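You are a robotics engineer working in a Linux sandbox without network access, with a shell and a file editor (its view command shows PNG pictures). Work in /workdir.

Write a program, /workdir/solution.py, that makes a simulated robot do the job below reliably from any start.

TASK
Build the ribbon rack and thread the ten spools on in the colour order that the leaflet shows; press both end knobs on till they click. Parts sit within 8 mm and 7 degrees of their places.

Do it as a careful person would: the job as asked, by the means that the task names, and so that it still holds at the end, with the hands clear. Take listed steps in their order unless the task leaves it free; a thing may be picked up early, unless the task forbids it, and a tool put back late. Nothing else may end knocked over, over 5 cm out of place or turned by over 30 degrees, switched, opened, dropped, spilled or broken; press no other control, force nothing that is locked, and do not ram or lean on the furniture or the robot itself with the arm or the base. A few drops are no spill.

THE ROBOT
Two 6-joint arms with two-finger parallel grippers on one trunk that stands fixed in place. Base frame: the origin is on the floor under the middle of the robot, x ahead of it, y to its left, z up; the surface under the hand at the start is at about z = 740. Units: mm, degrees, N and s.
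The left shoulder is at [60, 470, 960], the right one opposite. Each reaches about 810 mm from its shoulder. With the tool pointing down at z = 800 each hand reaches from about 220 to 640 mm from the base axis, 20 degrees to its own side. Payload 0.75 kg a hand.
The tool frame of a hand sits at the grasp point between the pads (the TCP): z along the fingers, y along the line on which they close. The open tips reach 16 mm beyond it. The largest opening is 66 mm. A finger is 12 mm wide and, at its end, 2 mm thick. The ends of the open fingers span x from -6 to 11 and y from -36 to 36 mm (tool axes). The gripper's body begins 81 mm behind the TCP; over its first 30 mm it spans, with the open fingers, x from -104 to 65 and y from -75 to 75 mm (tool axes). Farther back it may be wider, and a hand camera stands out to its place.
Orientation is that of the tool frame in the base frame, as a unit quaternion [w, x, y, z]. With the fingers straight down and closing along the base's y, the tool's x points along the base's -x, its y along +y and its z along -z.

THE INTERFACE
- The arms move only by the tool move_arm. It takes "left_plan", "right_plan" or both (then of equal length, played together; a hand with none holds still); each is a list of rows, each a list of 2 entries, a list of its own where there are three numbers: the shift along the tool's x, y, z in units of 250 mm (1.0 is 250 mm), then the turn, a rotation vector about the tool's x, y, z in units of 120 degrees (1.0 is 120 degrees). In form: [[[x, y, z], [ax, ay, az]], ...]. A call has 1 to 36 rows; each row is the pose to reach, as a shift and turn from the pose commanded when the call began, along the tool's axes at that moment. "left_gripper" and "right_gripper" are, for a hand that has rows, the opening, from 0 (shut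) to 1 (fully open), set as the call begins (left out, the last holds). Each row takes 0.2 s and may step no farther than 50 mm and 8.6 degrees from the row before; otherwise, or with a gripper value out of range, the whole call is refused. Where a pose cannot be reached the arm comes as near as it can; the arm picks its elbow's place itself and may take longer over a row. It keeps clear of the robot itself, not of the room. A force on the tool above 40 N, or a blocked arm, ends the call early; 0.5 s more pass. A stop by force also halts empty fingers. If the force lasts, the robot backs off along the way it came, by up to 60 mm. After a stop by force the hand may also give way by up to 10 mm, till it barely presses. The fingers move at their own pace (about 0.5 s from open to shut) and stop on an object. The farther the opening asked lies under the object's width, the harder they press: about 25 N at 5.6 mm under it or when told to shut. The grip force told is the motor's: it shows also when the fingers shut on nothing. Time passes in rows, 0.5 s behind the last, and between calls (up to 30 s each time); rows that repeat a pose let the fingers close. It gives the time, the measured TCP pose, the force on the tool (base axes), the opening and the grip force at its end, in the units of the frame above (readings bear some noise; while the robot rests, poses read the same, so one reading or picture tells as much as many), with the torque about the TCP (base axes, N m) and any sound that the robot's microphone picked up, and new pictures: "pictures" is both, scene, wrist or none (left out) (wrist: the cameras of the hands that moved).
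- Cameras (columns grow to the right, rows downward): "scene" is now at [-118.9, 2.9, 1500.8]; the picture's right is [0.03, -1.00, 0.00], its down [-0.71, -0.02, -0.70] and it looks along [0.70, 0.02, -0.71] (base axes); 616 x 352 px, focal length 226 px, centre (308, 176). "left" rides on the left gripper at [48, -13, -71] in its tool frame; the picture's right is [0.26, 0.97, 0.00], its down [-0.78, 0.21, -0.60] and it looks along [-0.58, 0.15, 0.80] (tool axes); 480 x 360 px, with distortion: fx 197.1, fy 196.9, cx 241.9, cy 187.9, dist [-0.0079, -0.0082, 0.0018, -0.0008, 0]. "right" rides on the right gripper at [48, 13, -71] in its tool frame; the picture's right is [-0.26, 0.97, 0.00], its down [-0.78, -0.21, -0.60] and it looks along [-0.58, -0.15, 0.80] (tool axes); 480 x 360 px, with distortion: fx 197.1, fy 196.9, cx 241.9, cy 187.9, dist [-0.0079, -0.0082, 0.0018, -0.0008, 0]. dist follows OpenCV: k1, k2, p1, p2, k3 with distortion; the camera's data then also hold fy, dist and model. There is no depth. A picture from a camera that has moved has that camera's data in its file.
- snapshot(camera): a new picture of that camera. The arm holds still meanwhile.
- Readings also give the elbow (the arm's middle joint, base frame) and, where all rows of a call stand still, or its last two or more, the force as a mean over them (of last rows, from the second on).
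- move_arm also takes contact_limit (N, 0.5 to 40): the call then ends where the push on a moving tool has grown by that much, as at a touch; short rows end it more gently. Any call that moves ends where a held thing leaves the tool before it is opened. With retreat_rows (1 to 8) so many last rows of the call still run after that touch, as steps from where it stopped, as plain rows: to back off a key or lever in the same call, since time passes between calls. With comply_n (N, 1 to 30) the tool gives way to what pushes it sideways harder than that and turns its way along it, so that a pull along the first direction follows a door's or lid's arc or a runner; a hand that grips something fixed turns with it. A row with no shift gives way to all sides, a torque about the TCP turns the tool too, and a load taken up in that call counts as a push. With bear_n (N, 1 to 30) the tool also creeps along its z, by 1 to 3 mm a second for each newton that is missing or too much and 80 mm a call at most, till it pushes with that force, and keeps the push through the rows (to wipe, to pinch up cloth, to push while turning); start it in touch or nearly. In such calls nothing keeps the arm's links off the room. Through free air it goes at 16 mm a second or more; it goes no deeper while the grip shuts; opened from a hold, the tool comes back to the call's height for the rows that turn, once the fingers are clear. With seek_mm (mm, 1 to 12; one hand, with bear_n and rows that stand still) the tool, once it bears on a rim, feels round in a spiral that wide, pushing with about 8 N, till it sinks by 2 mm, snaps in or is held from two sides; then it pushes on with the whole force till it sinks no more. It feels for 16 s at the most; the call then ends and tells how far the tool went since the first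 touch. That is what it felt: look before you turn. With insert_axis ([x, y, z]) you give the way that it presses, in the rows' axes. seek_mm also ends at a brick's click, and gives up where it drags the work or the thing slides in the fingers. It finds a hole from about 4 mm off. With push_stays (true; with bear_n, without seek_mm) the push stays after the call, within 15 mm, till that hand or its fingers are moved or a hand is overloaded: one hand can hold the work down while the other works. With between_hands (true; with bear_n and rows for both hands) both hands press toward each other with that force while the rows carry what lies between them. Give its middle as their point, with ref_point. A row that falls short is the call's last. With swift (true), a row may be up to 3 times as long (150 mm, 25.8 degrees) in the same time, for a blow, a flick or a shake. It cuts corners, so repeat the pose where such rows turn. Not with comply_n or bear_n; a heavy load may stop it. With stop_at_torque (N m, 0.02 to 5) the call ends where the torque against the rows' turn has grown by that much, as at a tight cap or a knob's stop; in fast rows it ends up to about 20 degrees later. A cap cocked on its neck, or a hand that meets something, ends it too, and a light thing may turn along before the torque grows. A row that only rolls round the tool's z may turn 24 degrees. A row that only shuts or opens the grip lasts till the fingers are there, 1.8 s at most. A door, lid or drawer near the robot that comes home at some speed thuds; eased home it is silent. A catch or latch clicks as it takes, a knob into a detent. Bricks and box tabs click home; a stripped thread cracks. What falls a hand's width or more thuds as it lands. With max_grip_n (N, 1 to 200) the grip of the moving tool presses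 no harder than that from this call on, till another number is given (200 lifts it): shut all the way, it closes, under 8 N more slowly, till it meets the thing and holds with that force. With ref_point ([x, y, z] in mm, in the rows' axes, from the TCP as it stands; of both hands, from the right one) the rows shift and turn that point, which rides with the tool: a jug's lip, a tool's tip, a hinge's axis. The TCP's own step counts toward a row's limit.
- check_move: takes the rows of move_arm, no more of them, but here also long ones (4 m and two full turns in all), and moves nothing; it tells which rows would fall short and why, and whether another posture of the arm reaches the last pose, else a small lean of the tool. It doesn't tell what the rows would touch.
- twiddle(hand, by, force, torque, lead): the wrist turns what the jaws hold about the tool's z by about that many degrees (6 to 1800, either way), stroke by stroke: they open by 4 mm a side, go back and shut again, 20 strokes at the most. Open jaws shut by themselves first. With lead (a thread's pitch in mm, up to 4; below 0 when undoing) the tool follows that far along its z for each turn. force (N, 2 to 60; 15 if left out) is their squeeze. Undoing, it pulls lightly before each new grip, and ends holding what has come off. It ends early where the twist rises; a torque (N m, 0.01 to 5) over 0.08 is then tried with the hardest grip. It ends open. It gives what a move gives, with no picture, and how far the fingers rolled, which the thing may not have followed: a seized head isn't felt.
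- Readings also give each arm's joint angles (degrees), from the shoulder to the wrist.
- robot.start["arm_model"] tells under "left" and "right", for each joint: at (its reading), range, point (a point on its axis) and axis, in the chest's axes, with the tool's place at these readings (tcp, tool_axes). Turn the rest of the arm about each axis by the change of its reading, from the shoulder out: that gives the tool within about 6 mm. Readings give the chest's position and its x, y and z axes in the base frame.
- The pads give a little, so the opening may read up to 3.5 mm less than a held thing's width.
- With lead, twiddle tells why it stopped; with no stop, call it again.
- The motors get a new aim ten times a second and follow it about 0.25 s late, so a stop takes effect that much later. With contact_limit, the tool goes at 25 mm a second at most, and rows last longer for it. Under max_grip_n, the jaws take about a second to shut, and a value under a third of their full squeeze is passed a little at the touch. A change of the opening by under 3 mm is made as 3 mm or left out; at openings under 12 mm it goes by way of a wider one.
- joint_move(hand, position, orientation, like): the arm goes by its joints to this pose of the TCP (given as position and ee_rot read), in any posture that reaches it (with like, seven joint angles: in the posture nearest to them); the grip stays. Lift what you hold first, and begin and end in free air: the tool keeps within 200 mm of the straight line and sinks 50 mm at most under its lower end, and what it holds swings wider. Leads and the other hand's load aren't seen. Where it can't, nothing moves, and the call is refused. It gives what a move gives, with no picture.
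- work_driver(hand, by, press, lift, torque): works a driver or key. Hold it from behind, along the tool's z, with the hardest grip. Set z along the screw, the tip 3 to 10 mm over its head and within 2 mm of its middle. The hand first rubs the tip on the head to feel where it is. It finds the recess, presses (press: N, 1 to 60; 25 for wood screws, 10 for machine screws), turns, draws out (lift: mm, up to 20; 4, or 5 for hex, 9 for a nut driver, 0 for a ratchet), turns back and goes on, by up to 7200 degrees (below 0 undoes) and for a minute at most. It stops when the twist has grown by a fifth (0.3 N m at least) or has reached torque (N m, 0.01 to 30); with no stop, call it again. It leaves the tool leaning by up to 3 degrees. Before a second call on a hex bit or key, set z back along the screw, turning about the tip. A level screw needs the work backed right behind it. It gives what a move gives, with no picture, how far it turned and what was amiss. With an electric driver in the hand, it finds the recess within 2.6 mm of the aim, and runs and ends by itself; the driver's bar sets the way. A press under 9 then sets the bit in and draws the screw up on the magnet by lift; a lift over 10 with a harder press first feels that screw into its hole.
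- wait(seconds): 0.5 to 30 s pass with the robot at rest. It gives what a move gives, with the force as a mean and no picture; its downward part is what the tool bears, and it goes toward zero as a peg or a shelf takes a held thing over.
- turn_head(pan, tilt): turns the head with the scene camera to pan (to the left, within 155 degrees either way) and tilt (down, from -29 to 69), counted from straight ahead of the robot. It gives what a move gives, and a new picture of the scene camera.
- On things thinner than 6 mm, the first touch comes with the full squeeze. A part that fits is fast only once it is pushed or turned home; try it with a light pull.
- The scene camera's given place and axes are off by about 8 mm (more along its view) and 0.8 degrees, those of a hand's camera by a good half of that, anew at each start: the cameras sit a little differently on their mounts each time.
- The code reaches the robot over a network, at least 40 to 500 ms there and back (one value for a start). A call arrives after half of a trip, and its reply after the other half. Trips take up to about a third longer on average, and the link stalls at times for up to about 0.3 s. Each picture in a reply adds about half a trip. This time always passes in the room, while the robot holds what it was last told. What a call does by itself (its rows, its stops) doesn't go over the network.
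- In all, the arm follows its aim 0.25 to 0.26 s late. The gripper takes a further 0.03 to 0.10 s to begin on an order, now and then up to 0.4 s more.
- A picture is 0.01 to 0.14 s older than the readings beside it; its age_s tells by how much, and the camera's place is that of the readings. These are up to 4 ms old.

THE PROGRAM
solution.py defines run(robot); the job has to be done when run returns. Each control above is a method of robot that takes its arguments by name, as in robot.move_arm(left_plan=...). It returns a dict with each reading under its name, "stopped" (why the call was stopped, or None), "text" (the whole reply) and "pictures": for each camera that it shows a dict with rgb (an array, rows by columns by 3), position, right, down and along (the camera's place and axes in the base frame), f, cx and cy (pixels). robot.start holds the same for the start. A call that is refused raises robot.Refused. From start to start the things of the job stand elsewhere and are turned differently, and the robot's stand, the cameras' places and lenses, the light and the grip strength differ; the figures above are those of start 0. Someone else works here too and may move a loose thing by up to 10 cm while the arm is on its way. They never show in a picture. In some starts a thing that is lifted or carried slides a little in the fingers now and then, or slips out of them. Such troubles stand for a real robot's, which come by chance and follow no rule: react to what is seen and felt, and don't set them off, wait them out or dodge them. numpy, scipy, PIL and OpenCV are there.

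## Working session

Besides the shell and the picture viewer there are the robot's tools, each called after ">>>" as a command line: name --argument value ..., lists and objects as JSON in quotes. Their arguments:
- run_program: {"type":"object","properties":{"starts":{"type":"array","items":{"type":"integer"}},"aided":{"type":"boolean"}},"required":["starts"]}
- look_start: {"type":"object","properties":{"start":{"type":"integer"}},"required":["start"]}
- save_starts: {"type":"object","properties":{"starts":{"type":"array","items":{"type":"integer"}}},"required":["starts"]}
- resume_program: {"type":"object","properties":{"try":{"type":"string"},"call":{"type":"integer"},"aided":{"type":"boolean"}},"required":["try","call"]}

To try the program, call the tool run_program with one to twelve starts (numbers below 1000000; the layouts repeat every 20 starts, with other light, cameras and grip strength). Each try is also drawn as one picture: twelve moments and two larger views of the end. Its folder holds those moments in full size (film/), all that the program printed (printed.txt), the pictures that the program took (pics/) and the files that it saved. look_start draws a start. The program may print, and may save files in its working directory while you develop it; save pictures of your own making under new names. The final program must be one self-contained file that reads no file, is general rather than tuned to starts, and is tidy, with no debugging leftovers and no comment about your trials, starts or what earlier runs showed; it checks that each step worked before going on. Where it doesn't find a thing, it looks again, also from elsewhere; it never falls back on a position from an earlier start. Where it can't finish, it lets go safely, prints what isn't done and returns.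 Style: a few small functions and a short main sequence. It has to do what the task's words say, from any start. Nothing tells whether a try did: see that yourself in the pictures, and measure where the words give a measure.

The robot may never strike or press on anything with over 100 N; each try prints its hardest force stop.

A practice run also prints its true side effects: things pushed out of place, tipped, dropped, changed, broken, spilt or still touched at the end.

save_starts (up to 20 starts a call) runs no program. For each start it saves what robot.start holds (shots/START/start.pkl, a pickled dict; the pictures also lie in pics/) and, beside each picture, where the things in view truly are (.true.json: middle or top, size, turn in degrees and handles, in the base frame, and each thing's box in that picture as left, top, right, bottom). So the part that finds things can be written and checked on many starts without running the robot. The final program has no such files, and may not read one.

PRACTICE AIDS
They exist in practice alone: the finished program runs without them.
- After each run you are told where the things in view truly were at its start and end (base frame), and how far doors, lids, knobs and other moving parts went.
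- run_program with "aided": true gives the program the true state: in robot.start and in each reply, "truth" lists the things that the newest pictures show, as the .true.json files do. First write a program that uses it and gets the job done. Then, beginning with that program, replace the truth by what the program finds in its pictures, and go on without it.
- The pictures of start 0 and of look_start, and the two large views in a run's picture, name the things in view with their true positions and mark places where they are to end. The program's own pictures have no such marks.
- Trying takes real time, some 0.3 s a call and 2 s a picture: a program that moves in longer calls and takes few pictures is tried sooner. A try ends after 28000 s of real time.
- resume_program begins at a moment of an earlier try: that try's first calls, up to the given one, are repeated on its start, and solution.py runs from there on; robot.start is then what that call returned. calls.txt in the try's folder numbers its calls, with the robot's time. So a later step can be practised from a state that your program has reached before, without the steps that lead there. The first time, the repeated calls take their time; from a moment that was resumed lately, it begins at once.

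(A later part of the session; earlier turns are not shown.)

```bash
cd /workdir && cat src/b_belief.py src/c_vision.py
```

```text
# ---------------------------------------------------------------- what is believed

class Frame:
    """A node of the tree. Six numbers of the filter's state correct its pose within its parent."""

    def __init__(self, name, parent, local=np.eye(4), shapes=()):
        self.name, self.parent, self.local, self.shapes = name, parent, local, shapes

    @property
    def pose(self):
        return self.parent.pose @ self.local if self.parent else self.local

    def twists(self):
        return twists(self.pose)

    def correct(self, step):
        self.local = self.local @ stepped(step)

    def rides_on(self, other):
        return self is other or self.parent is not None and self.parent.rides_on(other)

    def distance(self, points):
        """How far world points lie outside this frame's shapes."""
        points = placed(inv(self.pose), points)
        return np.min([shape.distance(points) for shape in self.shapes], axis=0)


class Camera(Frame):
    """A camera's frame, with the colour casts of its pictures so far."""

    def __init__(self, name, parent, local=np.eye(4)):
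        super().__init__(name, parent, local)
        self.casts = []


def spread(mm, degrees):
    return np.r_[np.broadcast_to(mm, 3), np.broadcast_to(degrees, 3)].astype(float)


class Belief:
    """All frames and the covariance of their errors."""

    def __init__(self):
        self.frames, self.cov = [], np.zeros((0, 0))

    def add(self, frame, doubt):
        self.frames.append(frame)
        self.cov = block_diag(self.cov, np.diag(np.square(doubt)))
        return frame

    def span(self, frame):
        start = 6 * self.frames.index(frame)
        return slice(start, start + 6)

    def jacobian(self, frame):
        """The world twist of a frame for each number of the state."""
        J = np.zeros((6, len(self.cov)))
        while frame:
            J[:, self.span(frame)] = frame.twists()
            frame = frame.parent
        return J

    def relative(self, frame, other):
        """The same as seen from another frame, as shifts and turns along the first one's axes."""
        return solve(twists(frame.pose), self.jacobian(frame) - self.jacobian(other))

    def correct(self, step):
        for frame, part in zip(self.frames, step.reshape(-1, 6)):
            if part.any():
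                frame.correct(part)

    def save(self):
        return [dict(vars(frame)) for frame in self.frames]

    def restore(self, saved):
        for frame, values in zip(self.frames, saved):
            vars(frame).update(values)

    def loosen(self, frame, doubt, keep=1., axes=None):
        """Adds doubt about a frame, along its own axes or others, after scaling down the doubt that there was."""
        span = self.span(frame)
        self.cov[span] *= keep
        self.cov[:, span] *= keep
        steps = doubt * (np.eye(6) if axes is None else solve(twists(frame.pose), twists(axes)))
        self.cov[span, span] += steps @ steps.T

    def attach(self, frame, parent):
        """Lets a frame ride on another parent from now on."""
        change = np.eye(len(self.cov))
        change[self.span(frame)] = self.relative(frame, parent)
        self.cov = change @ self.cov @ change.T
        frame.local, frame.parent = inv(parent.pose) @ frame.pose, parent

    def put(self, frame, T, doubt):
        frame.local = inv(frame.parent.pose) @ T if frame.parent else T
        self.loosen(frame, doubt, keep=0)

    def bodies(self):
        return [frame for frame in self.frames if frame.shapes]


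def render(bodies, eye, rays):
    """Casts rays at several bodies: reach, paint and face of what each meets first."""
    nearest = cast([], eye, rays)
    for k, body in enumerate(bodies):
        T = body.pose
        reach, paint, face = cast(body.shapes, (eye - T[:3, 3]) @ T[:3, :3], rays @ T[:3, :3])
        first = reach < nearest[0]
        for whole, part in zip(nearest, (reach, paint, face + 100 * k)):
            whole[first] = part[first]
    return nearest


# ---------------------------------------------------------------- pictures

def tint(rgb):
    """Colours as log(red / green), log(blue / green) and log brightness."""
    level = np.log(rgb + 6)
    return np.stack([level[..., 0] - level[..., 1], level[..., 2] - level[..., 1], level.mean(-1)], -1)


def likeness(tints, paint):
    """How well tints suit a paint, from 0 to 1. Darkness counts less, since it may be shade."""
    off = (tints - PAINT_MEAN[paint]) / PAINT_SPREAD[paint]
    off[..., 2] *= np.where(off[..., 2] < 0, .6, 1)
    return np.exp(-(off ** 2).sum(-1) / 3)


def camera_pose(shot):
    T = np.eye(4)
    T[:3, :3] = Rotation.from_matrix(np.transpose([shot["right"], shot["down"], shot["along"]])).as_matrix()
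    T[:3, 3] = shot["position"]
    return T


class Picture:
    """One picture with its lens and its colour cast."""
    STEP = 3

    def __init__(self, shot, camera):
        self.camera, self.rgb = camera, shot["rgb"].astype(np.float32)
        self.size = np.array(self.rgb.shape[1::-1])
        self.focal = np.array([shot["f"], shot.get("fy", shot["f"])])
        self.centre = np.array([shot["cx"], shot["cy"]]) - .5
        self.dist = np.array(shot.get("dist", np.zeros(5)), float)
        self.pose, self.casts = camera.pose, camera.casts
        tints = self.coarse()[1].reshape(-1, 3)
        bright = tints[tints[:, 2] > np.median(tints[:, 2]) - .3]
        self.cast = np.median(self.casts, axis=0) if self.casts else np.median(bright, axis=0) - (.02, -.02, .25)

    def project(self, points):
        """The pixels of world points; those behind the camera fall outside the picture."""
        seen = (points - self.pose[:3, 3]) @ self.pose[:3, :3]
        x, y = np.moveaxis(np.clip(seen[..., :2] / np.maximum(seen[..., 2:], 1e-6), -2, 2), -1, 0)
        k1, k2, p1, p2, k3 = self.dist
        r = np.minimum(x * x + y * y, 3)
        radial = 1 + r * (k1 + r * (k2 + r * k3))
        return self.centre + self.focal * np.stack([x * radial + 2 * p1 * x * y + p2 * (r + 2 * x * x),
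                                                    y * radial + 2 * p2 * x * y + p1 * (r + 2 * y * y)], -1)

    def inside(self, pixels, border=3):
        return ((pixels > border) & (pixels < self.size - 1 - border)).all(-1)

    def colours(self, pixels):
        if not pixels.size:
            return np.zeros(pixels.shape[:2] + (3,))
        return cv2.remap(self.rgb, pixels.astype(np.float32), None, cv2.INTER_LINEAR,
                         borderMode=cv2.BORDER_REPLICATE)

    def coarse(self):
        """A thinned grid of pixels: their rays in the world and their tints."""
        pixels = np.stack(np.meshgrid(*[np.arange(1., n, self.STEP) for n in self.size]), -1)
        flat = cv2.undistortPoints(((pixels - self.centre) / self.focal).reshape(-1, 1, 2), np.eye(3), self.dist)
        rays = unit(np.c_[flat[:, 0], np.ones(len(flat))]) @ self.pose[:3, :3].T
        return rays, tint(cv2.blur(self.rgb, (self.STEP, self.STEP))[1::self.STEP, 1::self.STEP])

    def balance(self, bodies):
        """Takes the cast from the mat, where enough of it shows. Its hue is the same in all of a camera's pictures."""
        rays, tints = self.coarse()
        paint = render(bodies, self.pose[:3, 3], rays[::7])[1]
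        mat = tints.reshape(-1, 3)[::7][paint == PAINT["mat"]]
        if len(mat) > 30:
            self.casts = self.camera.casts + [np.median(mat, axis=0) - PAINT_MEAN[PAINT["mat"]]]
            self.cast = np.r_[np.median(self.casts, axis=0)[:2], self.casts[-1][2]]


class Evidence:
    """What a picture says for poses of one body: colours that nothing else explains, and outlines."""

    def __init__(self, picture, body, others):
        self.picture, self.body, picture.pose = picture, body, picture.camera.pose
        rays, tints = picture.coarse()
        tints = tints - picture.cast
        depth, paint, _ = (a.reshape(tints.shape[:2]) for a in render(others, picture.pose[:3, 3], rays))
        explained = np.where(paint == PAINT["any"], .3, likeness(tints, paint))
        self.depth, self.gain = depth, np.zeros((len(PAINTS),) + depth.shape)
        for own in np.unique(body.skin[2]):
            self.gain[own] = cv2.GaussianBlur(likeness(tints, own) - explained, (0, 0), .6)
        smooth = cv2.GaussianBlur(np.log(picture.rgb + 20), (0, 0), .8)
        slope = cv2.Sobel(smooth, -1, 1, 0) + 1j * cv2.Sobel(smooth, -1, 0, 1)
        grain = (slope ** 2).sum(-1) / ((abs(slope) ** 2).sum(-1) + .05)
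        self.grain = cv2.GaussianBlur(grain.real, (0, 0), 1) + 1j * cv2.GaussianBlur(grain.imag, (0, 0), 1)

    def sample(self, points):
        """Pixels of points, their cells in the thinned grid, and whether they are in sight."""
        exact = self.picture.project(points)
        pixels = np.clip(exact, 0, self.picture.size - 2)
        cells = tuple(np.moveaxis((pixels[..., ::-1] + .5) // Picture.STEP, -1, 0).astype(int))
        near = norm(points - self.picture.pose[:3, 3], axis=-1) < self.depth[cells] + 10
        return pixels, cells, near & self.picture.inside(exact)

    def colour(self, poses, every=1):
        """The gain in colour and the area in sight, both as shares of the area that faces the camera."""
        points, normals, paints = (column[::every] for column in self.body.skin)
        points = placed(poses, points)
        area = np.maximum(np.sum((self.picture.pose[:3, 3] - points) @ poses[:, :3, :3] * normals, -1), 0)
        area /= area.sum(-1, keepdims=True) + 1e-9
        _, cells, seen = self.sample(points)
        return (area * seen * self.gain[(paints,) + cells]).sum(-1), (area * seen).sum(-1)

    def outline(self, poses, every=1):
        """How well the picture's edges run along those of the body, from -1 to 1."""
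        eye = placed(inv(poses[0]), self.picture.pose[None, :3, 3])[0]
        points, tangents = (np.vstack(a) for a in zip(*[shape.edges(eye) for shape in self.body.model]))
        some = np.linspace(0, len(points) - 1, 140 // every).astype(int)
        pixels, _, seen = self.sample(placed(poses, points[some]))
        run = unit(self.picture.project(placed(poses, points[some] + tangents[some] / 10)) - pixels) @ (1, 1j)
        grain = self.grain[tuple(np.moveaxis(pixels[..., ::-1] + .5, -1, 0).astype(int))]
        return (-(grain * run.conj() ** 2).real * seen).mean(-1)


def merit(evidences, poses, every=1):
    """What several pictures say for each pose, by the part of the body that they show."""
    total, sight = 0, .7
    for evidence in evidences:
        gain, seen = evidence.colour(poses, every)
        total, sight = total + gain + evidence.outline(poses, every), sight + seen
    return total / sight


def climb(score, cov, count=200, rounds=9):
    """The step that scores best within a Gaussian doubt, by the cross-entropy method."""
    values, vectors = np.linalg.eigh(cov)
    scale = vectors * np.sqrt(np.maximum(values, 0))
    mean, shape = np.zeros(len(cov)), 1.5 * np.eye(len(cov))
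    for _ in range(rounds):
        draws = RANDOM.multivariate_normal(mean, shape, count)
        best = draws[np.argsort(.002 * (draws ** 2).sum(1) - score(draws @ scale.T))[:count // 8]]
        mean, shape = best.mean(0), .8 * np.cov(best.T) + .2 * shape
    return scale @ mean


# ---------------------------------------------------------------- fitting edges

class Edges:
    """The samples of model edges that a picture should show, and the picture's edge beside each."""
    CREASED, WEIGHTS = [PAINT["white"], PAINT["wood"]], (2, 2, .35)

    def __init__(self, picture, bodies, wanted):
        self.picture, self.wanted, eye = picture, wanted, picture.pose[:3, 3]
        found = []
        for k, body in enumerate(wanted):
            T = body.pose
            points, tangents = (np.vstack(a) for a in zip(*[s.edges((eye - T[:3, 3]) @ T[:3, :3]) for s in body.shapes]))
            found.append((np.full(len(points), k), points, placed(T, points), tangents @ T[:3, :3].T))
        owner, local, points, tangents = (np.concatenate(column) for column in zip(*found))
        rays = unit(points - eye)
        across = np.cross(rays, tangents)
        keep = picture.inside(picture.project(points), 5) & (norm(across, axis=1) > .12)
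        owner, local, points, rays, across = owner[keep], local[keep], points[keep], rays[keep], unit(across[keep])
        beside = unit(rays + np.array([-1.4, -.15, .15, 1.4])[:, None, None] * across / picture.focal[0])
        reach, paint, face = (a.reshape(4, -1) for a in render(bodies, eye, beside.reshape(-1, 3)))
        keep = (reach[1:3].max(0) > norm(points - eye, axis=1) - .6) & (paint != PAINT["hand"]).all(0)
        hands = [body for body in bodies if body.shapes[0].paint == PAINT["hand"]]
        for side in (-6, 6):
            keep &= np.isinf(render(hands, eye, unit(rays + side * across / picture.focal[0]))[0])
        keep &= (paint[0] == paint[1]) & (paint[2] == paint[3])
        contrast = norm((PAINT_MEAN[paint[0]] - PAINT_MEAN[paint[3]]) * self.WEIGHTS, axis=1) > .15
        keep &= np.where(paint[0] == paint[3], (face[0] != face[3]) & np.isin(paint[0], self.CREASED),
                         contrast | (paint[0] * paint[3] == PAINT["any"]))
        self.outward = np.sign(np.minimum(reach[3, keep], 1e4) - np.minimum(reach[0, keep], 1e4)) * (paint[0] != paint[3])[keep]
        self.owner, self.local, self.paints = owner[keep], local[keep], paint[::3, keep, None]
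        self.pixels = picture.project(points[keep])
        self.tolerance = np.maximum(.5 * picture.focal[0] / norm(points[keep] - eye, axis=1), 1)
        run = unit(picture.project(points[keep] + np.cross(across[keep], rays[keep]) / 10) - self.pixels)
        self.normals = run[:, ::-1] * (-1, 1)

    def match(self, reach):
        """Looks up to `reach` pixels to each side of each sample for an edge between the right colours."""
        offsets = np.arange(-21, 22) / 2
        line = self.pixels[:, None] + offsets[:, None] * self.normals[:, None]
        run = self.normals[:, None, ::-1] * (1, -1)
        rgb = np.mean([self.picture.colours(line + k * run) for k in (-.8, 0, .8)], axis=0)
        tints, offsets = tint(rgb) - self.picture.cast, offsets[4:-4]
        steep = norm(rgb[:, 6:-2] - rgb[:, 2:-6], axis=2)
        before, after = self.paints
        change = tints[:, 8:] - tints[:, :-8]
        due = unit((PAINT_MEAN[after] - PAINT_MEAN[before]) * self.WEIGHTS)
        known = (before != after) & (before * after != 0)
        fit = np.where(known, np.maximum((unit(change * self.WEIGHTS) * due).sum(2), 0), 1)
        fit *= np.tanh(norm(change * (2, 2, 1), axis=2) / .4) * np.exp(-.5 * (offsets / reach[:, None]) ** 2)
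        fit *= (.25 + likeness(tints[:, :-8], before)) * (.25 + likeness(tints[:, 8:], after))
        peaks = (steep[:, 1:-1] >= steep[:, :-2]) & (steep[:, 1:-1] > np.maximum(steep[:, 2:], 6))
        fit = fit[:, 1:-1] * peaks * (abs(offsets[1:-1]) <= reach[:, None])
        rows, best = np.arange(len(fit)), fit.argmax(1)
        left, top, right = (steep[rows, best + k] for k in range(3))
        shift = offsets[best + 1] + np.clip(.25 * (left - right) / np.minimum(left - 2 * top + right, -1e-6), -1, 1)
        self.found = self.pixels + shift[:, None] * self.normals
        self.weights = np.where(fit[rows, best] > .08, np.minimum(fit[rows, best], 1), 0)

    def linear(self, k, body):
        """For one body's samples: which they are, their pixels per world twist, and how far off each lies."""
        own = np.flatnonzero(self.owner == k)
        points = placed(body.pose, self.local[own])
        pixels = self.picture.project(points + np.vstack([np.zeros(3), .01 * np.eye(3)])[:, None])
        slope = 100 * ((pixels[1:] - pixels[0]) * self.normals[own]).sum(-1).T
        return own, np.c_[slope, np.cross(points, slope)], ((self.found[own] - pixels[0]) * self.normals[own]).sum(1)


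class Fit:
    """One update of the filter by one picture. `agreement` tells for each body how many of its edge
    samples were due in the picture and which share of them was found."""

    def __init__(self, belief, picture):
        self.belief, self.picture, self.before = belief, picture, belief.save()
        self.state = self.result = np.zeros(len(belief.cov))
        self.cov, self.searched = belief.cov.copy(), False
        self.agreement, self.colour, self.present, self.absent = {}, {}, set(), set()

    def move(self, state):
        self.belief.restore(self.before)
        self.belief.correct(state)
        self.state, self.picture.pose = state, self.picture.camera.pose

    def doubt(self, body):
        """How many pixels the body may lie from where it is drawn."""
        points = placed(body.pose, body.skin[0][::5])
        points = points[self.picture.inside(self.picture.project(points), -20)]
        J = self.belief.jacobian(body) - self.belief.jacobian(self.picture.camera)
        moves = np.dstack([np.zeros((len(points), 1, 1)) + np.eye(3), np.cross(points[:, None], np.eye(3))])
        mm = np.sqrt(np.einsum("nij,jk,nik->n", moves, J @ self.cov @ J.T, moves))
        pixels = mm / norm(points - self.picture.pose[:3, 3], axis=1) * self.picture.focal[0]
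        return np.median(pixels) if len(points) else 0

    def search(self, body):
        """Brings a body near its place in the picture, from wherever the doubt allows."""
        others = [other for other in self.belief.bodies() if not other.rides_on(body)]
        evidence = Evidence(self.picture, body, others)
        J = self.belief.relative(body, self.picture.camera)
        cov = J @ self.cov @ J.T
        step = climb(lambda steps: merit([evidence], body.pose @ stepped(steps)), cov)
        self.move(self.state + self.cov @ J.T @ solve(cov + 1e-6 * np.eye(6), step))

    def solve(self, edges, scale, ignored=()):
        """One Gauss-Newton step toward the matched edges."""
        prior = self.belief.cov
        information, pull = np.zeros_like(prior), np.zeros(len(prior))
        camera = self.belief.jacobian(self.picture.camera)
        for k, body in enumerate(edges.wanted):
            own, rows, miss = edges.linear(k, body)
            weights = edges.weights[own] / (1 + (miss / scale[own]) ** 2) ** 1.5
            if body not in ignored:
                found = (weights > 0) & (abs(miss) < edges.tolerance[own])
                self.agreement[body] = len(own), found.sum() / max(len(own), 1)
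            if len(own) > 5 and body not in ignored:
                weights *= 4 / (1 + weights.sum() / 50)
                J = self.belief.jacobian(body) - camera
                swell = weights * edges.outward[own]  # blur may widen or narrow the whole outline
                weighted = rows.T * weights - np.outer(rows.T @ swell, swell) / (swell @ edges.outward[own] + 10)
                information += J.T @ weighted @ rows @ J
                pull += J.T @ weighted @ miss
        cov = solve(np.eye(len(prior)) + prior @ information, prior)
        self.cov = (cov + cov.T) / 2
        self.move(self.cov @ (pull + information @ self.state))

    def refine(self, wanted):
        """Fits some bodies by their edges. Those that the picture doesn't bear out are left as they were."""
        doubts = np.clip([2.5 * self.doubt(body) for body in wanted], 3, 8)
        for share in (1, .6, .3):
            edges = Edges(self.picture, self.belief.bodies(), wanted)
            reach = np.maximum(share * doubts, 2)[edges.owner]
            edges.match(reach)
            for sharpness in (2, 3, 4):
                self.solve(edges, reach / sharpness)
        self.solve(edges, reach / 3, [body for body in wanted if self.agreement[body][1] < .4])

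    def run(self, kit, parts):
        """Works out the update and leaves the belief as it was."""
        self.searched = self.doubt(kit) > 4
        if self.searched:
            self.search(kit)
            self.picture.balance(self.belief.bodies())
            self.refine([kit, parts[0]])
        self.picture.balance(self.belief.bodies())
        for part in parts:
            if self.doubt(part) > 5:
                self.search(part)
        self.refine([kit] + parts)
        self.judge()
        self.result = self.state
        self.move(0 * self.state)
        return self

    def apply(self):
        self.move(self.result)
        self.belief.cov = self.cov
        return self

    def tally(self, part):
        """How many samples were due, and how many were found, on a part and on all that rides on it."""
        return sum(np.array([count, count * share]) for body, (count, share) in self.agreement.items() if body.rides_on(part))

    def judge(self):
        """Sorts the bodies that should show clearly into those that are there and those that are not."""
        bodies = self.belief.bodies()
        rays, tints = self.picture.coarse()
        _, paint, face = render(bodies, self.picture.pose[:3, 3], rays)
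        alike = likeness(tints.reshape(-1, 3) - self.picture.cast, paint)
        for body, (count, share) in self.agreement.items():
            cells = (face // 100 == bodies.index(body)) & (paint != PAINT["any"])
            if count >= 15 and cells.sum() >= 10:
                self.colour[body] = colour = alike[cells].mean()
                if share >= .4 and colour > .35:
                    self.present.add(body)
                elif share < .3 or colour < .25:
                    self.absent.add(body)
```

```bash
cd /workdir && cat devtools.py full.py mock.py dev_knob.py
```

```text
"""Development helpers: recording, overlays, replay, checkpoints."""
import sys, os, pickle, time, glob, traceback, copy
import numpy as np, cv2
np.set_printoptions(suppress=True, precision=2, linewidth=200)
import re
STD = re.compile(r'^(time|left_|right_|chest|head pan|left joints allow|right joints allow)')
def notes(r): return ' | '.join(l for l in r.get('text', '').split('\n') if not STD.match(l) and not l.startswith('stops so far'))
def pack(r):
    r = dict(r); r['pictures'] = {k: dict(p, rgb=cv2.imencode('.png', p['rgb'])[1]) for k, p in r.get('pictures', {}).items()}
    return r
def unpack(r):
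    r = dict(r); r['pictures'] = {k: dict(p, rgb=cv2.imdecode(p['rgb'], 1)) for k, p in r.get('pictures', {}).items()}
    return r
class Recorder:
    def __init__(s, robot, first=0):
        s.robot, s.start, s.Refused, s.calls = robot, robot.start, robot.Refused, first
        s.file = open('replies.pkl', 'wb'); pickle.dump(('start', {}, pack(robot.start)), s.file); s.reply = robot.start
    def __getattr__(s, name):
        f = getattr(s.robot, name)
        def call(**kw):
            try: r = f(**kw)
            except s.Refused as e:
                print('REFUSED', name, e); raise
            s.calls += 1; s.reply = r
            pickle.dump((name, kw, pack(r)), s.file); s.file.flush()
            if name != 'snapshot' and (notes(r) or r.get('stopped')): log(f'  [{s.calls}] {name}', {k: v for k, v in kw.items() if 'plan' not in k}, r.get('stopped'), '::', notes(r)[:400])
            return r
        return call
def records(folder):
    f = open(folder + '/replies.pkl', 'rb'); out = []
    while True:
        try: out.append(pickle.load(f))
        except Exception: return out
def overlay(m, fit, name, s=2):
    p = fit.picture
    im = cv2.resize(p.rgb.astype(np.uint8)[..., ::-1], None, fx=s, fy=s, interpolation=cv2.INTER_CUBIC)
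    try:
        e = m.Edges(p, fit.belief.bodies(), list(fit.agreement)); e.match(np.full(len(e.owner), 2.))
        good = (e.weights > 0) & (np.linalg.norm(e.found - e.pixels, axis=1) < e.tolerance)
        for u, g in zip(e.pixels, good):
            cv2.circle(im, tuple(np.round(((u + .5) * s - .5) * 16).astype(int)), 14, (0, 255, 0) if g else (0, 0, 255), -1, cv2.LINE_AA, 4)
    except Exception as ex: print('overlay', ex)
    if 'head' not in p.camera.name: im = cv2.rotate(im, cv2.ROTATE_180)
    cv2.imwrite(name, im, [cv2.IMWRITE_JPEG_QUALITY, 88])
def brief(fit):
    return ' '.join(f'{b.name.split()[0]}:{n}/{a:.2f}/{fit.colour.get(b, -1):.2f}{"" if b in fit.present else "!" if b in fit.absent else "?"}' for b, (n, a) in fit.agreement.items() if b in fit.absent or b.name == 'kit' or b in FOCUS or 'hand' in getattr(b.parent, 'name', ''))
FOCUS = []

def instrument(m, rec):
    """Logs looks, failures and lags of a run."""
    os.makedirs('ov', exist_ok=True); os.makedirs('ck', exist_ok=True); lags = []
    observe = m.Bench.observe
    def obs(self, shot, camera):
        t = time.time(); fit = observe(self, shot, camera)
        log(f'[{rec.calls}] {camera.name} {time.time()-t:.1f}s', brief(fit)); overlay(m, fit, f'ov/{rec.calls:03d}.jpg')
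        for arm in self.arms:
            if arm.held: log('    held', arm.held.local[:3, 3].round(1), arm.held.local[:3, 1].round(3) * 57.3, 'base', m.gap(self.base.local, np.eye(4))[[0,1,5]].round(1), 'upr', m.gap(self.upright.local, np.eye(4))[[1,3]].round(1))
        return fit
    m.Bench.observe = obs
    follow = m.Arm.follow
    def fol(self, path, *a, **kw):
        before = self.angles; ok = follow(self, path, *a, **kw)
        lags.append((self.side, before, self.aim, self.command, self.angles, self.direction.copy(), self.moved.copy(), ok, len(path)))
        log(f'   [{rec.calls}] {self.side[0]} n{len(path)} miss', (self.pose_at(self.angles)[:3, 3] - self.pose_at(self.aim)[:3, 3]).round(1), 'q', self.angles.round(), 'F', self.force, 'open', self.opening)
        return ok
    m.Arm.follow = fol
    pick = m.pick
    def pk(bench, part, *a, **k):
        FOCUS[:] = [part]; log('== pick', part.name); return pick(bench, part, *a, **k)
    m.pick = pk
    advance = m.advance
    def adv(arm, seat, end, *a, **k):
        r = advance(arm, seat, end, *a, **k)
        T = np.linalg.inv(seat.pose()) @ seat.part.pose @ np.linalg.inv(seat.stance())
        log(f'  advance to {end - seat.depth:.0f}: at {seat.error()[0] - seat.depth:.1f}', np.delete((T @ (*seat.lead, 1))[:3] - seat.lead, abs(seat.way).argmax()).round(1), 'tilt', m.gap(T, np.eye(4))[3:].round(1), 'F', arm.force, '' if r else 'BLOCKED')
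        return r
    m.advance = adv
    def wrap(owner, name, before=None, after=None):
        f = getattr(owner, name)
        def g(*a, **k):
            n, t = rec.calls, time.time()
            if before: before(*a, **k)
            try: r = f(*a, **k)
            except Exception as e:
                if not isinstance(e, m.Failure) and not getattr(e, 'told', 0): traceback.print_exc(file=sys.stdout)
                if not getattr(e, 'told', 0): e.told = 1; log(f'!! [{rec.calls}] FAILURE in {name}: {e} @', [x.name for x in traceback.extract_tb(e.__traceback__) if x.name not in ('g', 'fol', 'adv', 'ch', 'pk')])
                raise
            if after: log(f'  [{n}-{rec.calls}] {name}', after(r, *a, **k))
            return r
        setattr(owner, name, g)
    def focus(part, text): FOCUS[:] = [part]; log(text, part.name)
    wrap(m, 'feed', after=lambda r, arm, start, stroke, *a: f'{np.linalg.norm(stroke):.0f}: left {r:.1f}')
    wrap(m, 'borne', after=lambda r, arm, slack: r)
    wrap(m, 'squeeze', after=lambda r, bench, way: bench.left.clicked)
    wrap(m, 'shut_on', after=lambda r, bench, arm, part, *a: (arm.side, part.name, arm.opening, arm.tool.pose[:3, 2]))
    wrap(m, 'hand_over', lambda bench, giver, goals: log('== hand over', giver.held.name), lambda r, *a: r.side)
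    wrap(m, 'put_down', lambda bench, arm: log('== put down', arm.held.name))
    wrap(m, 'push_home', lambda bench, rod: focus(rod, '== push home'), lambda r, bench, rod: round(rod.sticking_out(), 1))
    wrap(m.Bench, 'find', lambda bench, part: focus(part, '== find'), lambda r, bench, part: m.gap(part.pose, bench.kit.pose))
    wrap(m.Bench, 'locate', after=lambda r, bench, part, *a: (m.gap(r[0], bench.kit.pose), round(r[1], 2)))
    wrap(m.Bench, 'confirm', lambda bench, part: FOCUS.__setitem__(slice(None), [part]), lambda r, bench, part: (part.name, r, m.gap(part.local, np.eye(4))))
    wrap(m, 'recover', lambda bench, afresh: log('== recover', afresh)); wrap(m, 'witness', lambda bench, arm: log('== witness')); wrap(m, 'feel', lambda arm, seat: log('== feel'), lambda r, *a: r)
    wrap(m, 'threaded_depth', after=lambda r, bench, arm, seat, rods: (round(r, 1), [round(rod.sticking_out(), 1) for rod in rods], [round(bench.belief.cov[bench.belief.span(rod), bench.belief.span(rod)][1, 1] ** .5, 1) for rod in rods]))
    wrap(m, 'look_over', lambda bench: log('== look over')); wrap(m, 'attempt')
    together = m.together
    def tog(commands):
        r = together(commands); log(f'  [{rec.calls}] together', *[f'F {a.force} at {(a.tool.pose - a.pose_at(a.aim))[:3, 3].round(1)}' for a in commands]); return r
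    m.together = tog
    for name in [n for n in dir(m) if n.startswith('fit_') or n in ('survey', 'finish', 'press_knob')]:
        def before(bench, *a, name=name):
            checkpoint(bench, f'step{rec.calls:03d}'); log('#####', name, *[getattr(x, 'name', x) for x in a], 'time', rec.reply['time'])
        wrap(m, name, before)
    choose = m.choose
    def ch(bench, part, *a, **k):
        t = time.time(); r = choose(bench, part, *a, **k); log(f'  choose {time.time() - t:.1f}s', r[0].side, 'tool z', (part.pose @ r[1])[:3, 2], 'x', (part.pose @ r[1])[:3, 0], 'at', r[1][:3, 3]); return r
    m.choose = ch
def log(*a):
    with open('log.txt', 'a') as f: print(*a, file=f)
def checkpoint(bench, name, **extra):
    rec = bench.robot; pics = bench.pictures
    for o in [bench] + bench.arms: o.robot = None
    bench.pictures = []
    pickle.dump((rec.calls, bench, extra), open(f'{name}.pkl' if '/' in name else f'ck_{name}.pkl', 'wb'))
    bench.pictures = pics
    for o in [bench] + bench.arms: o.robot = rec
    if '/' not in name: log('## checkpoint', name, 'call', rec.calls)
def restore(path, rec=None):
    calls, bench, extra = pickle.load(open('/workdir/runs/' + path, 'rb'))
    if rec: rec.calls = calls
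    for o in [bench] + bench.arms: o.robot = rec
    bench.arms[1].other, bench.arms[0].other = bench.arms
    return bench
def refresh(m, bench):
    """Gives the parts of an old checkpoint their present models."""
    import types
    start = pickle.load(open('/workdir/shots/0/start.pkl', 'rb')); new = m.Bench(types.SimpleNamespace(start=start))
    for old, part in zip([bench.kit] + bench.parts, [new.kit] + new.parts):
        for key in ('corners', 'skin', 'model', 'symmetries', 'rests', 'grips', 'widths', 'costs'): setattr(old, key, getattr(part, key))
        if old.shapes: old.shapes = part.shapes or part.model
    bench.room.shapes = m.room_shapes()
    for arm in bench.arms: arm.tool.shapes = m.hand_shapes(round(arm.opening))
    return bench
def resume(m, robot, path):
    """Runs the main loop from a checkpoint."""
    rec = Recorder(robot); bench = refresh(m, restore(path, rec)); instrument(m, rec)
    m.Bench.__init__ = lambda self, robot: setattr(self, '__dict__', vars(bench))
    for arm in bench.arms: arm.shot = None
    return rec, bench
def looks(m, run):
    """Yields (call, bench after the look, picture) of a run."""
    folder = glob.glob('/workdir/runs/' + run + '*')[0]; R = records(folder); cks = sorted(glob.glob(folder + '/ck/*.pkl'))
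    calls = [int(os.path.basename(c)[:-4]) for c in cks]
    with_pictures = [k for k, r in enumerate(R) if k and r[2]['pictures']]
    first = calls[0] - with_pictures[0]
    for call, ck in zip(calls, cks):
        bench = restore(ck.split('/runs/')[1]); r = unpack(R[call - first][2])
        for arm in bench.arms:
            if arm.side in r['pictures']: yield call, bench, m.Picture(r['pictures'][arm.side], arm.camera)
import sys; sys.path.insert(0, '/workdir')
from devtools import *
import main as m
def run(robot):
    rec = Recorder(robot); instrument(m, rec)
    m.run(rec)
    log('END', rec.calls, rec.reply['time'])
"""Kinematic dry run of the planner on the layouts: mock.py LAYOUT [first step]"""
from devtools import *
import json, types
import main as m
from main import *
NOISE = float(os.environ.get('NOISE', 0))
def truth(n):
    things = {}
    for f in glob.glob(f'/workdir/shots/{n}/pics/*.true.json'):
        for t in json.load(open(f))['things']: things.setdefault(t['name'], t)
    return things
class Robot:
    class Refused(Exception): pass
    def __init__(s, n):
        s.start = pickle.load(open(f'/workdir/shots/{n}/start.pkl', 'rb')); s.state = dict(s.start, pictures={}, stopped=None, text=''); s.calls = 0; s.width = 0
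    def move_arm(s, **kw):
        s.calls += 1
        for side in ('left', 'right'):
            if side + '_plan' in kw:
                T = Arm.read_pose(types.SimpleNamespace(side=side), s.state); row = kw[side + '_plan'][-1]
                T = T @ pose(np.array(row[0]) * 250, np.array(row[1]) * 120)
                s.state[side + '_position'] = T[:3, 3]; s.state[side + '_ee_rot'] = np.roll(Rotation.from_matrix(T[:3, :3]).as_quat(), 1)
            if side + '_gripper' in kw: s.state[side + '_opening'] = kw[side + '_gripper'] * 66 or s.width
        return dict(s.state, pictures={side: 1 for side in ('left', 'right') if 'pictures' in kw and side + '_plan' in kw})
    def joint_move(s, **kw): return s.state
def dry(n, first=0, shift=None, verbose=True, last=99):
    robot = Robot(n); bench = Bench(robot); things = truth(n); out = []
    say = lambda *a: out.append(' '.join(str(x) for x in a))
    c = np.array([t for k, t in things.items() if 'red' in k][0]['centre']); kit = np.r_[np.round((c[:2] - (554, -161)) / 50) * 50, 0] + (475.25, 157.85, 749)
    move = np.zeros(3) if shift is None else np.r_[shift, 0] + (475.25, 157.85, 749) - kit
    bench.belief.put(bench.kit, pose(kit + move), spread(0, 0))
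    u, t = things['white upright'], things['white tie bar']
    bench.belief.put(bench.upright, pose(np.array(u['centre']) - 48.5 * Z + move, (u['yaw'] + 90) * Z), spread(0, 0))
    bench.belief.put(bench.tie, pose(np.array(t['centre']) + move, (t['yaw'] + 90) * Z) @ turned(X, t['tilt']), spread(0, 0))
    for p in bench.parts: p.shapes = p.model
    for arm in bench.arms: arm.follow(arm.glide([PARKED]))
    m.friction = lambda a, d: 0 * a
    def look(self, arm): arm.shot = None; return types.SimpleNamespace(present=self.parts + [self.kit], absent=[], tally=lambda p: (1, 1))
    Bench.look = look; m.borne = lambda *a: True; m.squeeze = lambda a, b: setattr(bench.left, 'clicked', True); Arm.press = lambda *a: True
    def shut_on(bench, arm, part, hold, width, *a):
        robot.width = width; O['shut_on'](bench, arm, part, hold, width, *a); robot.width = 0
        if part.parent is not bench.kit and 'hand' not in part.parent.name: say(f'clamp{arm.side[0].upper()} z{arm.tool.pose[:3, 2].round(1)} at{hold[:3, 3].round()} strain{strain(arm.angles):.1f} q{arm.angles[1:3].round()}')
    def grasp(bench, arm, part, hold, width, *a):
        O['grasp'](bench, arm, part, hold, width, *a)
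        if a and a[0] < SPARE: say('TIGHT')
        if NOISE: part.local = part.local @ stepped(NOISE * np.random.normal(size=6) * spread((1, .2, 1), (.7, 1.5, .7)))
        k = np.argmin([abs((part.symmetries @ g) - hold).sum((1, 2)).min() for g in part.grips])
        say(f'{arm.side[0].upper()}:w{width:g},z{(arm.tool.pose[:3, 2]).round(1)}'.replace(' ', ''))
    def stance_costs(*a): c = O['stance_costs'](*a); say(f'st{c.min():.1f}' + (f'/{c.argmin() // 4}' if len(c) == 20 else '')); return c
    m.grasp, m.stance_costs, m.shut_on = grasp, stance_costs, shut_on
    for k, (name, step, *args) in enumerate(leaflet(bench)[1:last]):
        t0 = time.time(); out.clear()
        if k < first:
            if step is fit_upright: bench.belief.attach(bench.upright, bench.base); bench.upright.local = pose(SLOT_FLOOR * Z)
            if step is fit_rod: args[0].local = pose(21 * Y); hang(bench, args[0], 0, 0)
            if step is fit_spool: args[1].parent = args[0].hole; args[1].local = pose((51 - ROD_LENGTH) * Y); hang(bench, args[0], 0, 0)
            if step is fit_tie:
                bench.belief.attach(bench.tie, bench.upright); bench.tie.local = pose((0, -129.5, 65))
                for rod in bench.rods: hang(bench, rod, 0, 0, 22.6)
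            continue
        try: step(bench, *args)
        except Failure as f: say('FAILURE', f); print(n, name, *out, traceback.extract_tb(f.__traceback__)[-3].name, traceback.extract_tb(f.__traceback__)[-2].name); return
        if verbose: print(n, name, *out, f'({time.time() - t0:.0f}s)', flush=True)
    print(n, 'calls', robot.calls)
O = dict(grasp=m.grasp, stance_costs=m.stance_costs, shut_on=m.shut_on)
if __name__ == '__main__':
    for n in sys.argv[1].split(','):
        n, *shift = map(int, n.split(':')); print('shift', shift) if shift else 0; dry(n, int(sys.argv[2]) if len(sys.argv) > 2 else 0, shift or None, last=int(sys.argv[3]) + 2 if len(sys.argv) > 3 else 99)
import sys; sys.path.insert(0, '/workdir')
from devtools import *
import main as m
from main import *
def run(robot):
    rec = Recorder(robot); instrument(m, rec)
    bench = restore('026_start0/ck_tie.pkl', rec)
    left, right = bench.arms
    def tips(): log('TIPS', [(rod.local @ (0, -ROD_LENGTH, 0, 1))[:3] for rod in bench.rods], 'tie', gap(bench.tie.local, np.eye(4))[:3])
    for k, pair in enumerate(COLOUR_ORDER):
        for rod, colour in zip(bench.rods, pair[::-1]):
            bench.belief.put(bench.spools[colour], bench.upright.pose @ pose((np.sign(rod.local[0, 3]) * 43, -31 - 20 * k, 65.5 - .65 * k)), spread(1, 1))
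    rod, knob = bench.rods[0], bench.knobs[0]
    seat = Seat(rod, bench.upright, (43, UPRIGHT_HALF, HOLE_HEIGHT), -Y, ROD_LENGTH, ROD_LENGTH, 2.7)
    head = pose(HEAD_LENGTH * Y); arm = left
    bench.belief.loosen(rod, spread((0, 3, 0), 0))
    poke = head @ poke_for(bench, arm, [seat.pose(20) @ head, seat.pose() @ head], [rod])[0]
    bench.travel(arm, arm.angles_for(seat.pose(25) @ poke), look=True); bench.look(arm); tips()
    bench.slide(arm, seat.pose(12) @ poke, 5, opening=0)
    m.feed(arm, seat, seat.pose(12) @ poke, 12)
    arm.press(4 * seat.direction(), (seat.pose() @ head)[:3, 3]); arm.relax()
    bench.belief.put(rod, seat.pose(), spread(0, 0)); hang(bench, rod, 1.7, .4); bench.touched()
    bench.slide(arm, pose(25 * Z) @ seat.pose(25) @ poke, 10, opening=OPEN, look=True); bench.look(arm); tips()
    checkpoint(bench, 'home')
    seat = Seat(knob, rod, (-ROD_LENGTH + 19.7 - 10.5) * Y, Y, 10.5, 19.7, 3.5)
    arm = m.insert(bench, seat, 4); log('IN', seat.error())
    m.release(bench, arm, rod, spread(1, 3)); log('DONE', seat.error()); tips()
    checkpoint(bench, 'knob')
    bench.view(left, bench.at(43, -140, 72), 150, along=(0, 0, -1)); tips()
    bench.view(left, bench.at(43, 20, 72), 150, along=(0, -.5, -1)); tips()
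    checkpoint(bench, 'seen')
```

```bash
cd /workdir && sed -n 150,303p src/a_shapes.py
```

```text
        sides = [unit(out) * lean + np.cross(unit(out), Y) * s * np.sqrt(1 - lean ** 2) for s in (1, -1)]
        points = np.vstack([self.corners] + [self.axis + self.radius * s + self.stations for s in sides])
        return points, np.vstack([self.tangents, np.tile(Y, (2 * len(self.stations), 1))])

    def hit(self, eye, rays):
        flat, start = rays[:, ::2], (eye - self.axis)[::2]
        square = (flat ** 2).sum(1) + 1e-12
        middle = -(flat @ start) / square
        half = middle ** 2 - (start @ start - self.radius ** 2) / square
        chord = np.sqrt(np.maximum(half, 0))
        caps = np.sort((np.array(self.ends) - eye[1]) / (rays[:, 1:2] + 1e-12), 1)
        enter, leave = np.maximum(middle - chord, caps[:, 0]), np.minimum(middle + chord, caps[:, 1])
        return np.where((half > 0) & (enter > 0) & (enter < leave), enter, np.inf), enter == caps[:, 0]

    def distance(self, points):
        out = norm((points - self.axis)[..., ::2], axis=-1) - self.radius
        return np.maximum(out, np.maximum(self.ends[0] - points[..., 1], points[..., 1] - self.ends[1]))


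def box(paint, x, y, z, pitch=4):
    return Block(paint, list(itertools.product(x, y, z)), pitch)


def around(middle, half):
    return middle - half, middle + half


def loft(paint, sections, pitch=None):
    """A block through rectangles, each given as (z, x range, y range)."""
    return Block(paint, [(x, y, z) for z, xs, ys in sections for x in xs for y in ys], pitch)


# ---------------------------------------------------------------- the kit

# The kit's frame lies on the mat under the middle of the slot; y runs along the rods to their heads.
TABLE_HEIGHT, MAT_THICKNESS = 740, 9
MAT = (-224.8, 134.2), (-351, 212.6)
BASE, BASE_TOP = ((-83.8, 83.8), (-152.9, 34.8)), 27.4
SLOT, SLOT_FLOOR = (around(0, 70.55), around(0, 21.35)), 6.5
SPOOL_RAILS = {-170: (-337, -189.2), -87: (-337, -189.2), -4: (-337, -245), 79: (-337, -245)}
ROD_RESTS = [(x, y) for x in (-133.4, -189.4) for y in (-104.2, -1)]
HOLES, HOLE_HEIGHT, UPRIGHT_HALF, ROD_DROOP = {"far": 43, "near": -43}, 69.2, 21, .8
ROD_LENGTH, HEAD_LENGTH, TIE_HALF, KNOB_HALF, KNOB_BORE = 169.7, 19, 3.8, 10, 14
SPOOL_WIDTH, SPOOL_PLAY, KNOB_WIDTH = 20, 3.3, 24

# The leaflet's colours on each rod, from the upright outward.
COLOUR_ORDER = {"near": ("red", "orange", "yellow", "green", "teal"), "far": ("blue", "purple", "pink", "grey", "black")}

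# Where the kit's rails hold each part, which is where it is looked for first.
SPOOL_HOMES = {"green": (-170, -319), "black": (-170, -263), "orange": (-170, -207), "purple": (-87, -319),
               "teal": (-87, -263), "grey": (-87, -207), "yellow": (-4, -319), "blue": (-4, -263),
               "red": (79, -319), "pink": (79, -263)}
ROD_HOMES = {"far": (-133.4, 21.3, 18), "near": (-189.4, 21.3, 18)}
KNOB_HOMES = {"far": (-150.2, 109.2, 11.9), "near": (-150.2, 172.2, 11.9)}
UPRIGHT_HOME, TIE_HOME = (4.8, 93.2, 0), (4.8, 176, 16)


def kit_shapes():
    shapes = [box("mat", *MAT, (-.1, 0), 6)]
    for side in (1, -1):
        shapes += [box("wood", around(x + side * 18.6, 2.9), y, (0, 5.2)) for x, y in SPOOL_RAILS.items()]
        shapes += [box("wood", around(x + side * 8.85, 3.45), around(y, 4.8), (0, 17.8)) for x, y in ROD_RESTS]
        shapes += [box("wood", around(KNOB_HOMES["far"][0] + side * 12.55, 2.85), (86, 195.6), (0, 4)),
                   box("wood", around(TIE_HOME[0], 25), around(TIE_HOME[1] + side * 7.55, 2.95), (0, 7.9))]
    return shapes


def room_shapes():
    """What the hands keep clear of besides the kit: the table, the leaflets and the kits next to this one."""
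    return [box("any", (-260, 400), (-900, 700), (-60, -MAT_THICKNESS), None), box("any", *MAT, (-60, 0), None),
            loft("any", [(-9, (155, 330), (-900, 700)), (250, (275, 330), (-900, 700))]),
            box("any", (-180, 160), (290, 700), (-9, 50), None), box("any", (-180, 160), (-900, -420), (-9, 30), None)]


def within(points, ranges):
    return np.all([(low < points[:, k]) & (points[:, k] < high) for k, (low, high) in enumerate(ranges)], axis=0)


def base_shapes():
    return [box("wood", *BASE, (0, BASE_TOP)), box("slot", *SLOT, around(BASE_TOP, .02))]


def upright_shapes():
    return [box("white", around(0, 69.9), around(0, 20.9), (0, 96.9))] + [
        Drum("hole", 6.2, around(0, 20.92), x, HOLE_HEIGHT) for x in HOLES.values()]


def tie_shapes():
    return [box("white", around(0, 60), around(0, 3.8), around(0, 15.9))] + [
        Drum("hole", 7.3, around(0, 3.82), x) for x in HOLES.values()]


def rod_shapes():
    return [Drum("steel", 5.5, (-167.7, 0)), Drum("brown", 11.1, (0, .8)), Drum("brown", 11.9, (.8, 16.4)),
            Drum("brown", 9.4, (16.4, 19))]


def knob_shapes():
    return [Drum("brown", 11.9, (-7.9, 9.8)), Drum("brown", 9.6, (-10.3, -7.9)), Drum("bore", 7, (7, 9.82))]


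def spool_shapes(colour):
    return [Drum(colour, 22.7, around(0, 8.5)), Drum("card", 24, (-10.1, -8.5)), Drum("card", 24, (8.5, 10.1)),
            Drum(colour, 19.9, around(0, 10.12)), Drum("card", 12, around(0, 10.14)),
            Drum("hole", 8.8, around(0, 10.16))]


# A finger's cross-sections in the tool frame, with y counted outward from its pad.
FINGER = [(16, (-3, 7), (0, 2)), (-20, (-15, 16), (3.7, 17)), (-55, (-29, 28), (7.7, 25)), (-81, (-25, 25), (8.5, 25))]


@functools.cache
def hand_shapes(opening):
    shapes = [box("hand", (-36, 22), around(0, 75), (-110, -81), None),
              box("hand", (-38, 30), around(0, 30), (-225, -110), None),
              box("hand", (-115, -58), around(0, 22), (-148, -88), None),
              box("hand", (40, 66), around(0, 30), (-100, -76), None)]
    for side in (1, -1):
        sections = [(z, x, side * np.add(y, opening / 2)) for z, x, y in FINGER]
        shapes += [loft("hand", sections[:2]), loft("hand", sections[1:])]
    return shapes


def cast(shapes, eye, rays):
    """For each unit ray: how far it goes to the nearest shape, the paint there and a number for the face."""
    reach, paint, face = np.full(len(rays), np.inf), np.zeros(len(rays), int), np.zeros(len(rays), int)
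    for shape in shapes:
        toward = shape.middle - eye
        clear = toward @ toward - shape.bound ** 2
        near = np.flatnonzero(rays @ toward > (np.sqrt(clear) if clear > 0 else -np.inf))
        if len(near):
            length, side = shape.hit(eye, rays[near])
            first = length < reach[near]
            near = near[first]
            reach[near], paint[near], face[near] = length[first], shape.paint, side[first]
    return reach, paint, face


def skin(shapes, pitch):
    """Points on the outside of some shapes, the way that each faces and its paint."""
    corners = np.vstack([shape.corners for shape in shapes])
    low, size = corners.min(0), np.ptp(corners, axis=0)
    counts = np.maximum(np.round(size / pitch), 2)
    grid = np.array(list(itertools.product(*[(np.arange(n) + .5) / n for n in counts]))) * size + low
    found = []
    for axis, side in itertools.product(range(3), (1, -1)):
        outward = side * np.eye(3)[axis]
        eye = low + size / 2 + 1e5 * outward
        rays = unit(grid[grid[:, axis] == grid[0, axis]] - eye)
        reach, paint, _ = cast(shapes, eye, rays)
        met = np.isfinite(reach)
        area = np.prod(np.delete(size / counts, axis))
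        found.append((eye + rays[met] * reach[met, None], np.tile(area * outward, (met.sum(), 1)), paint[met]))
    return [np.concatenate(column) for column in zip(*found)]
```

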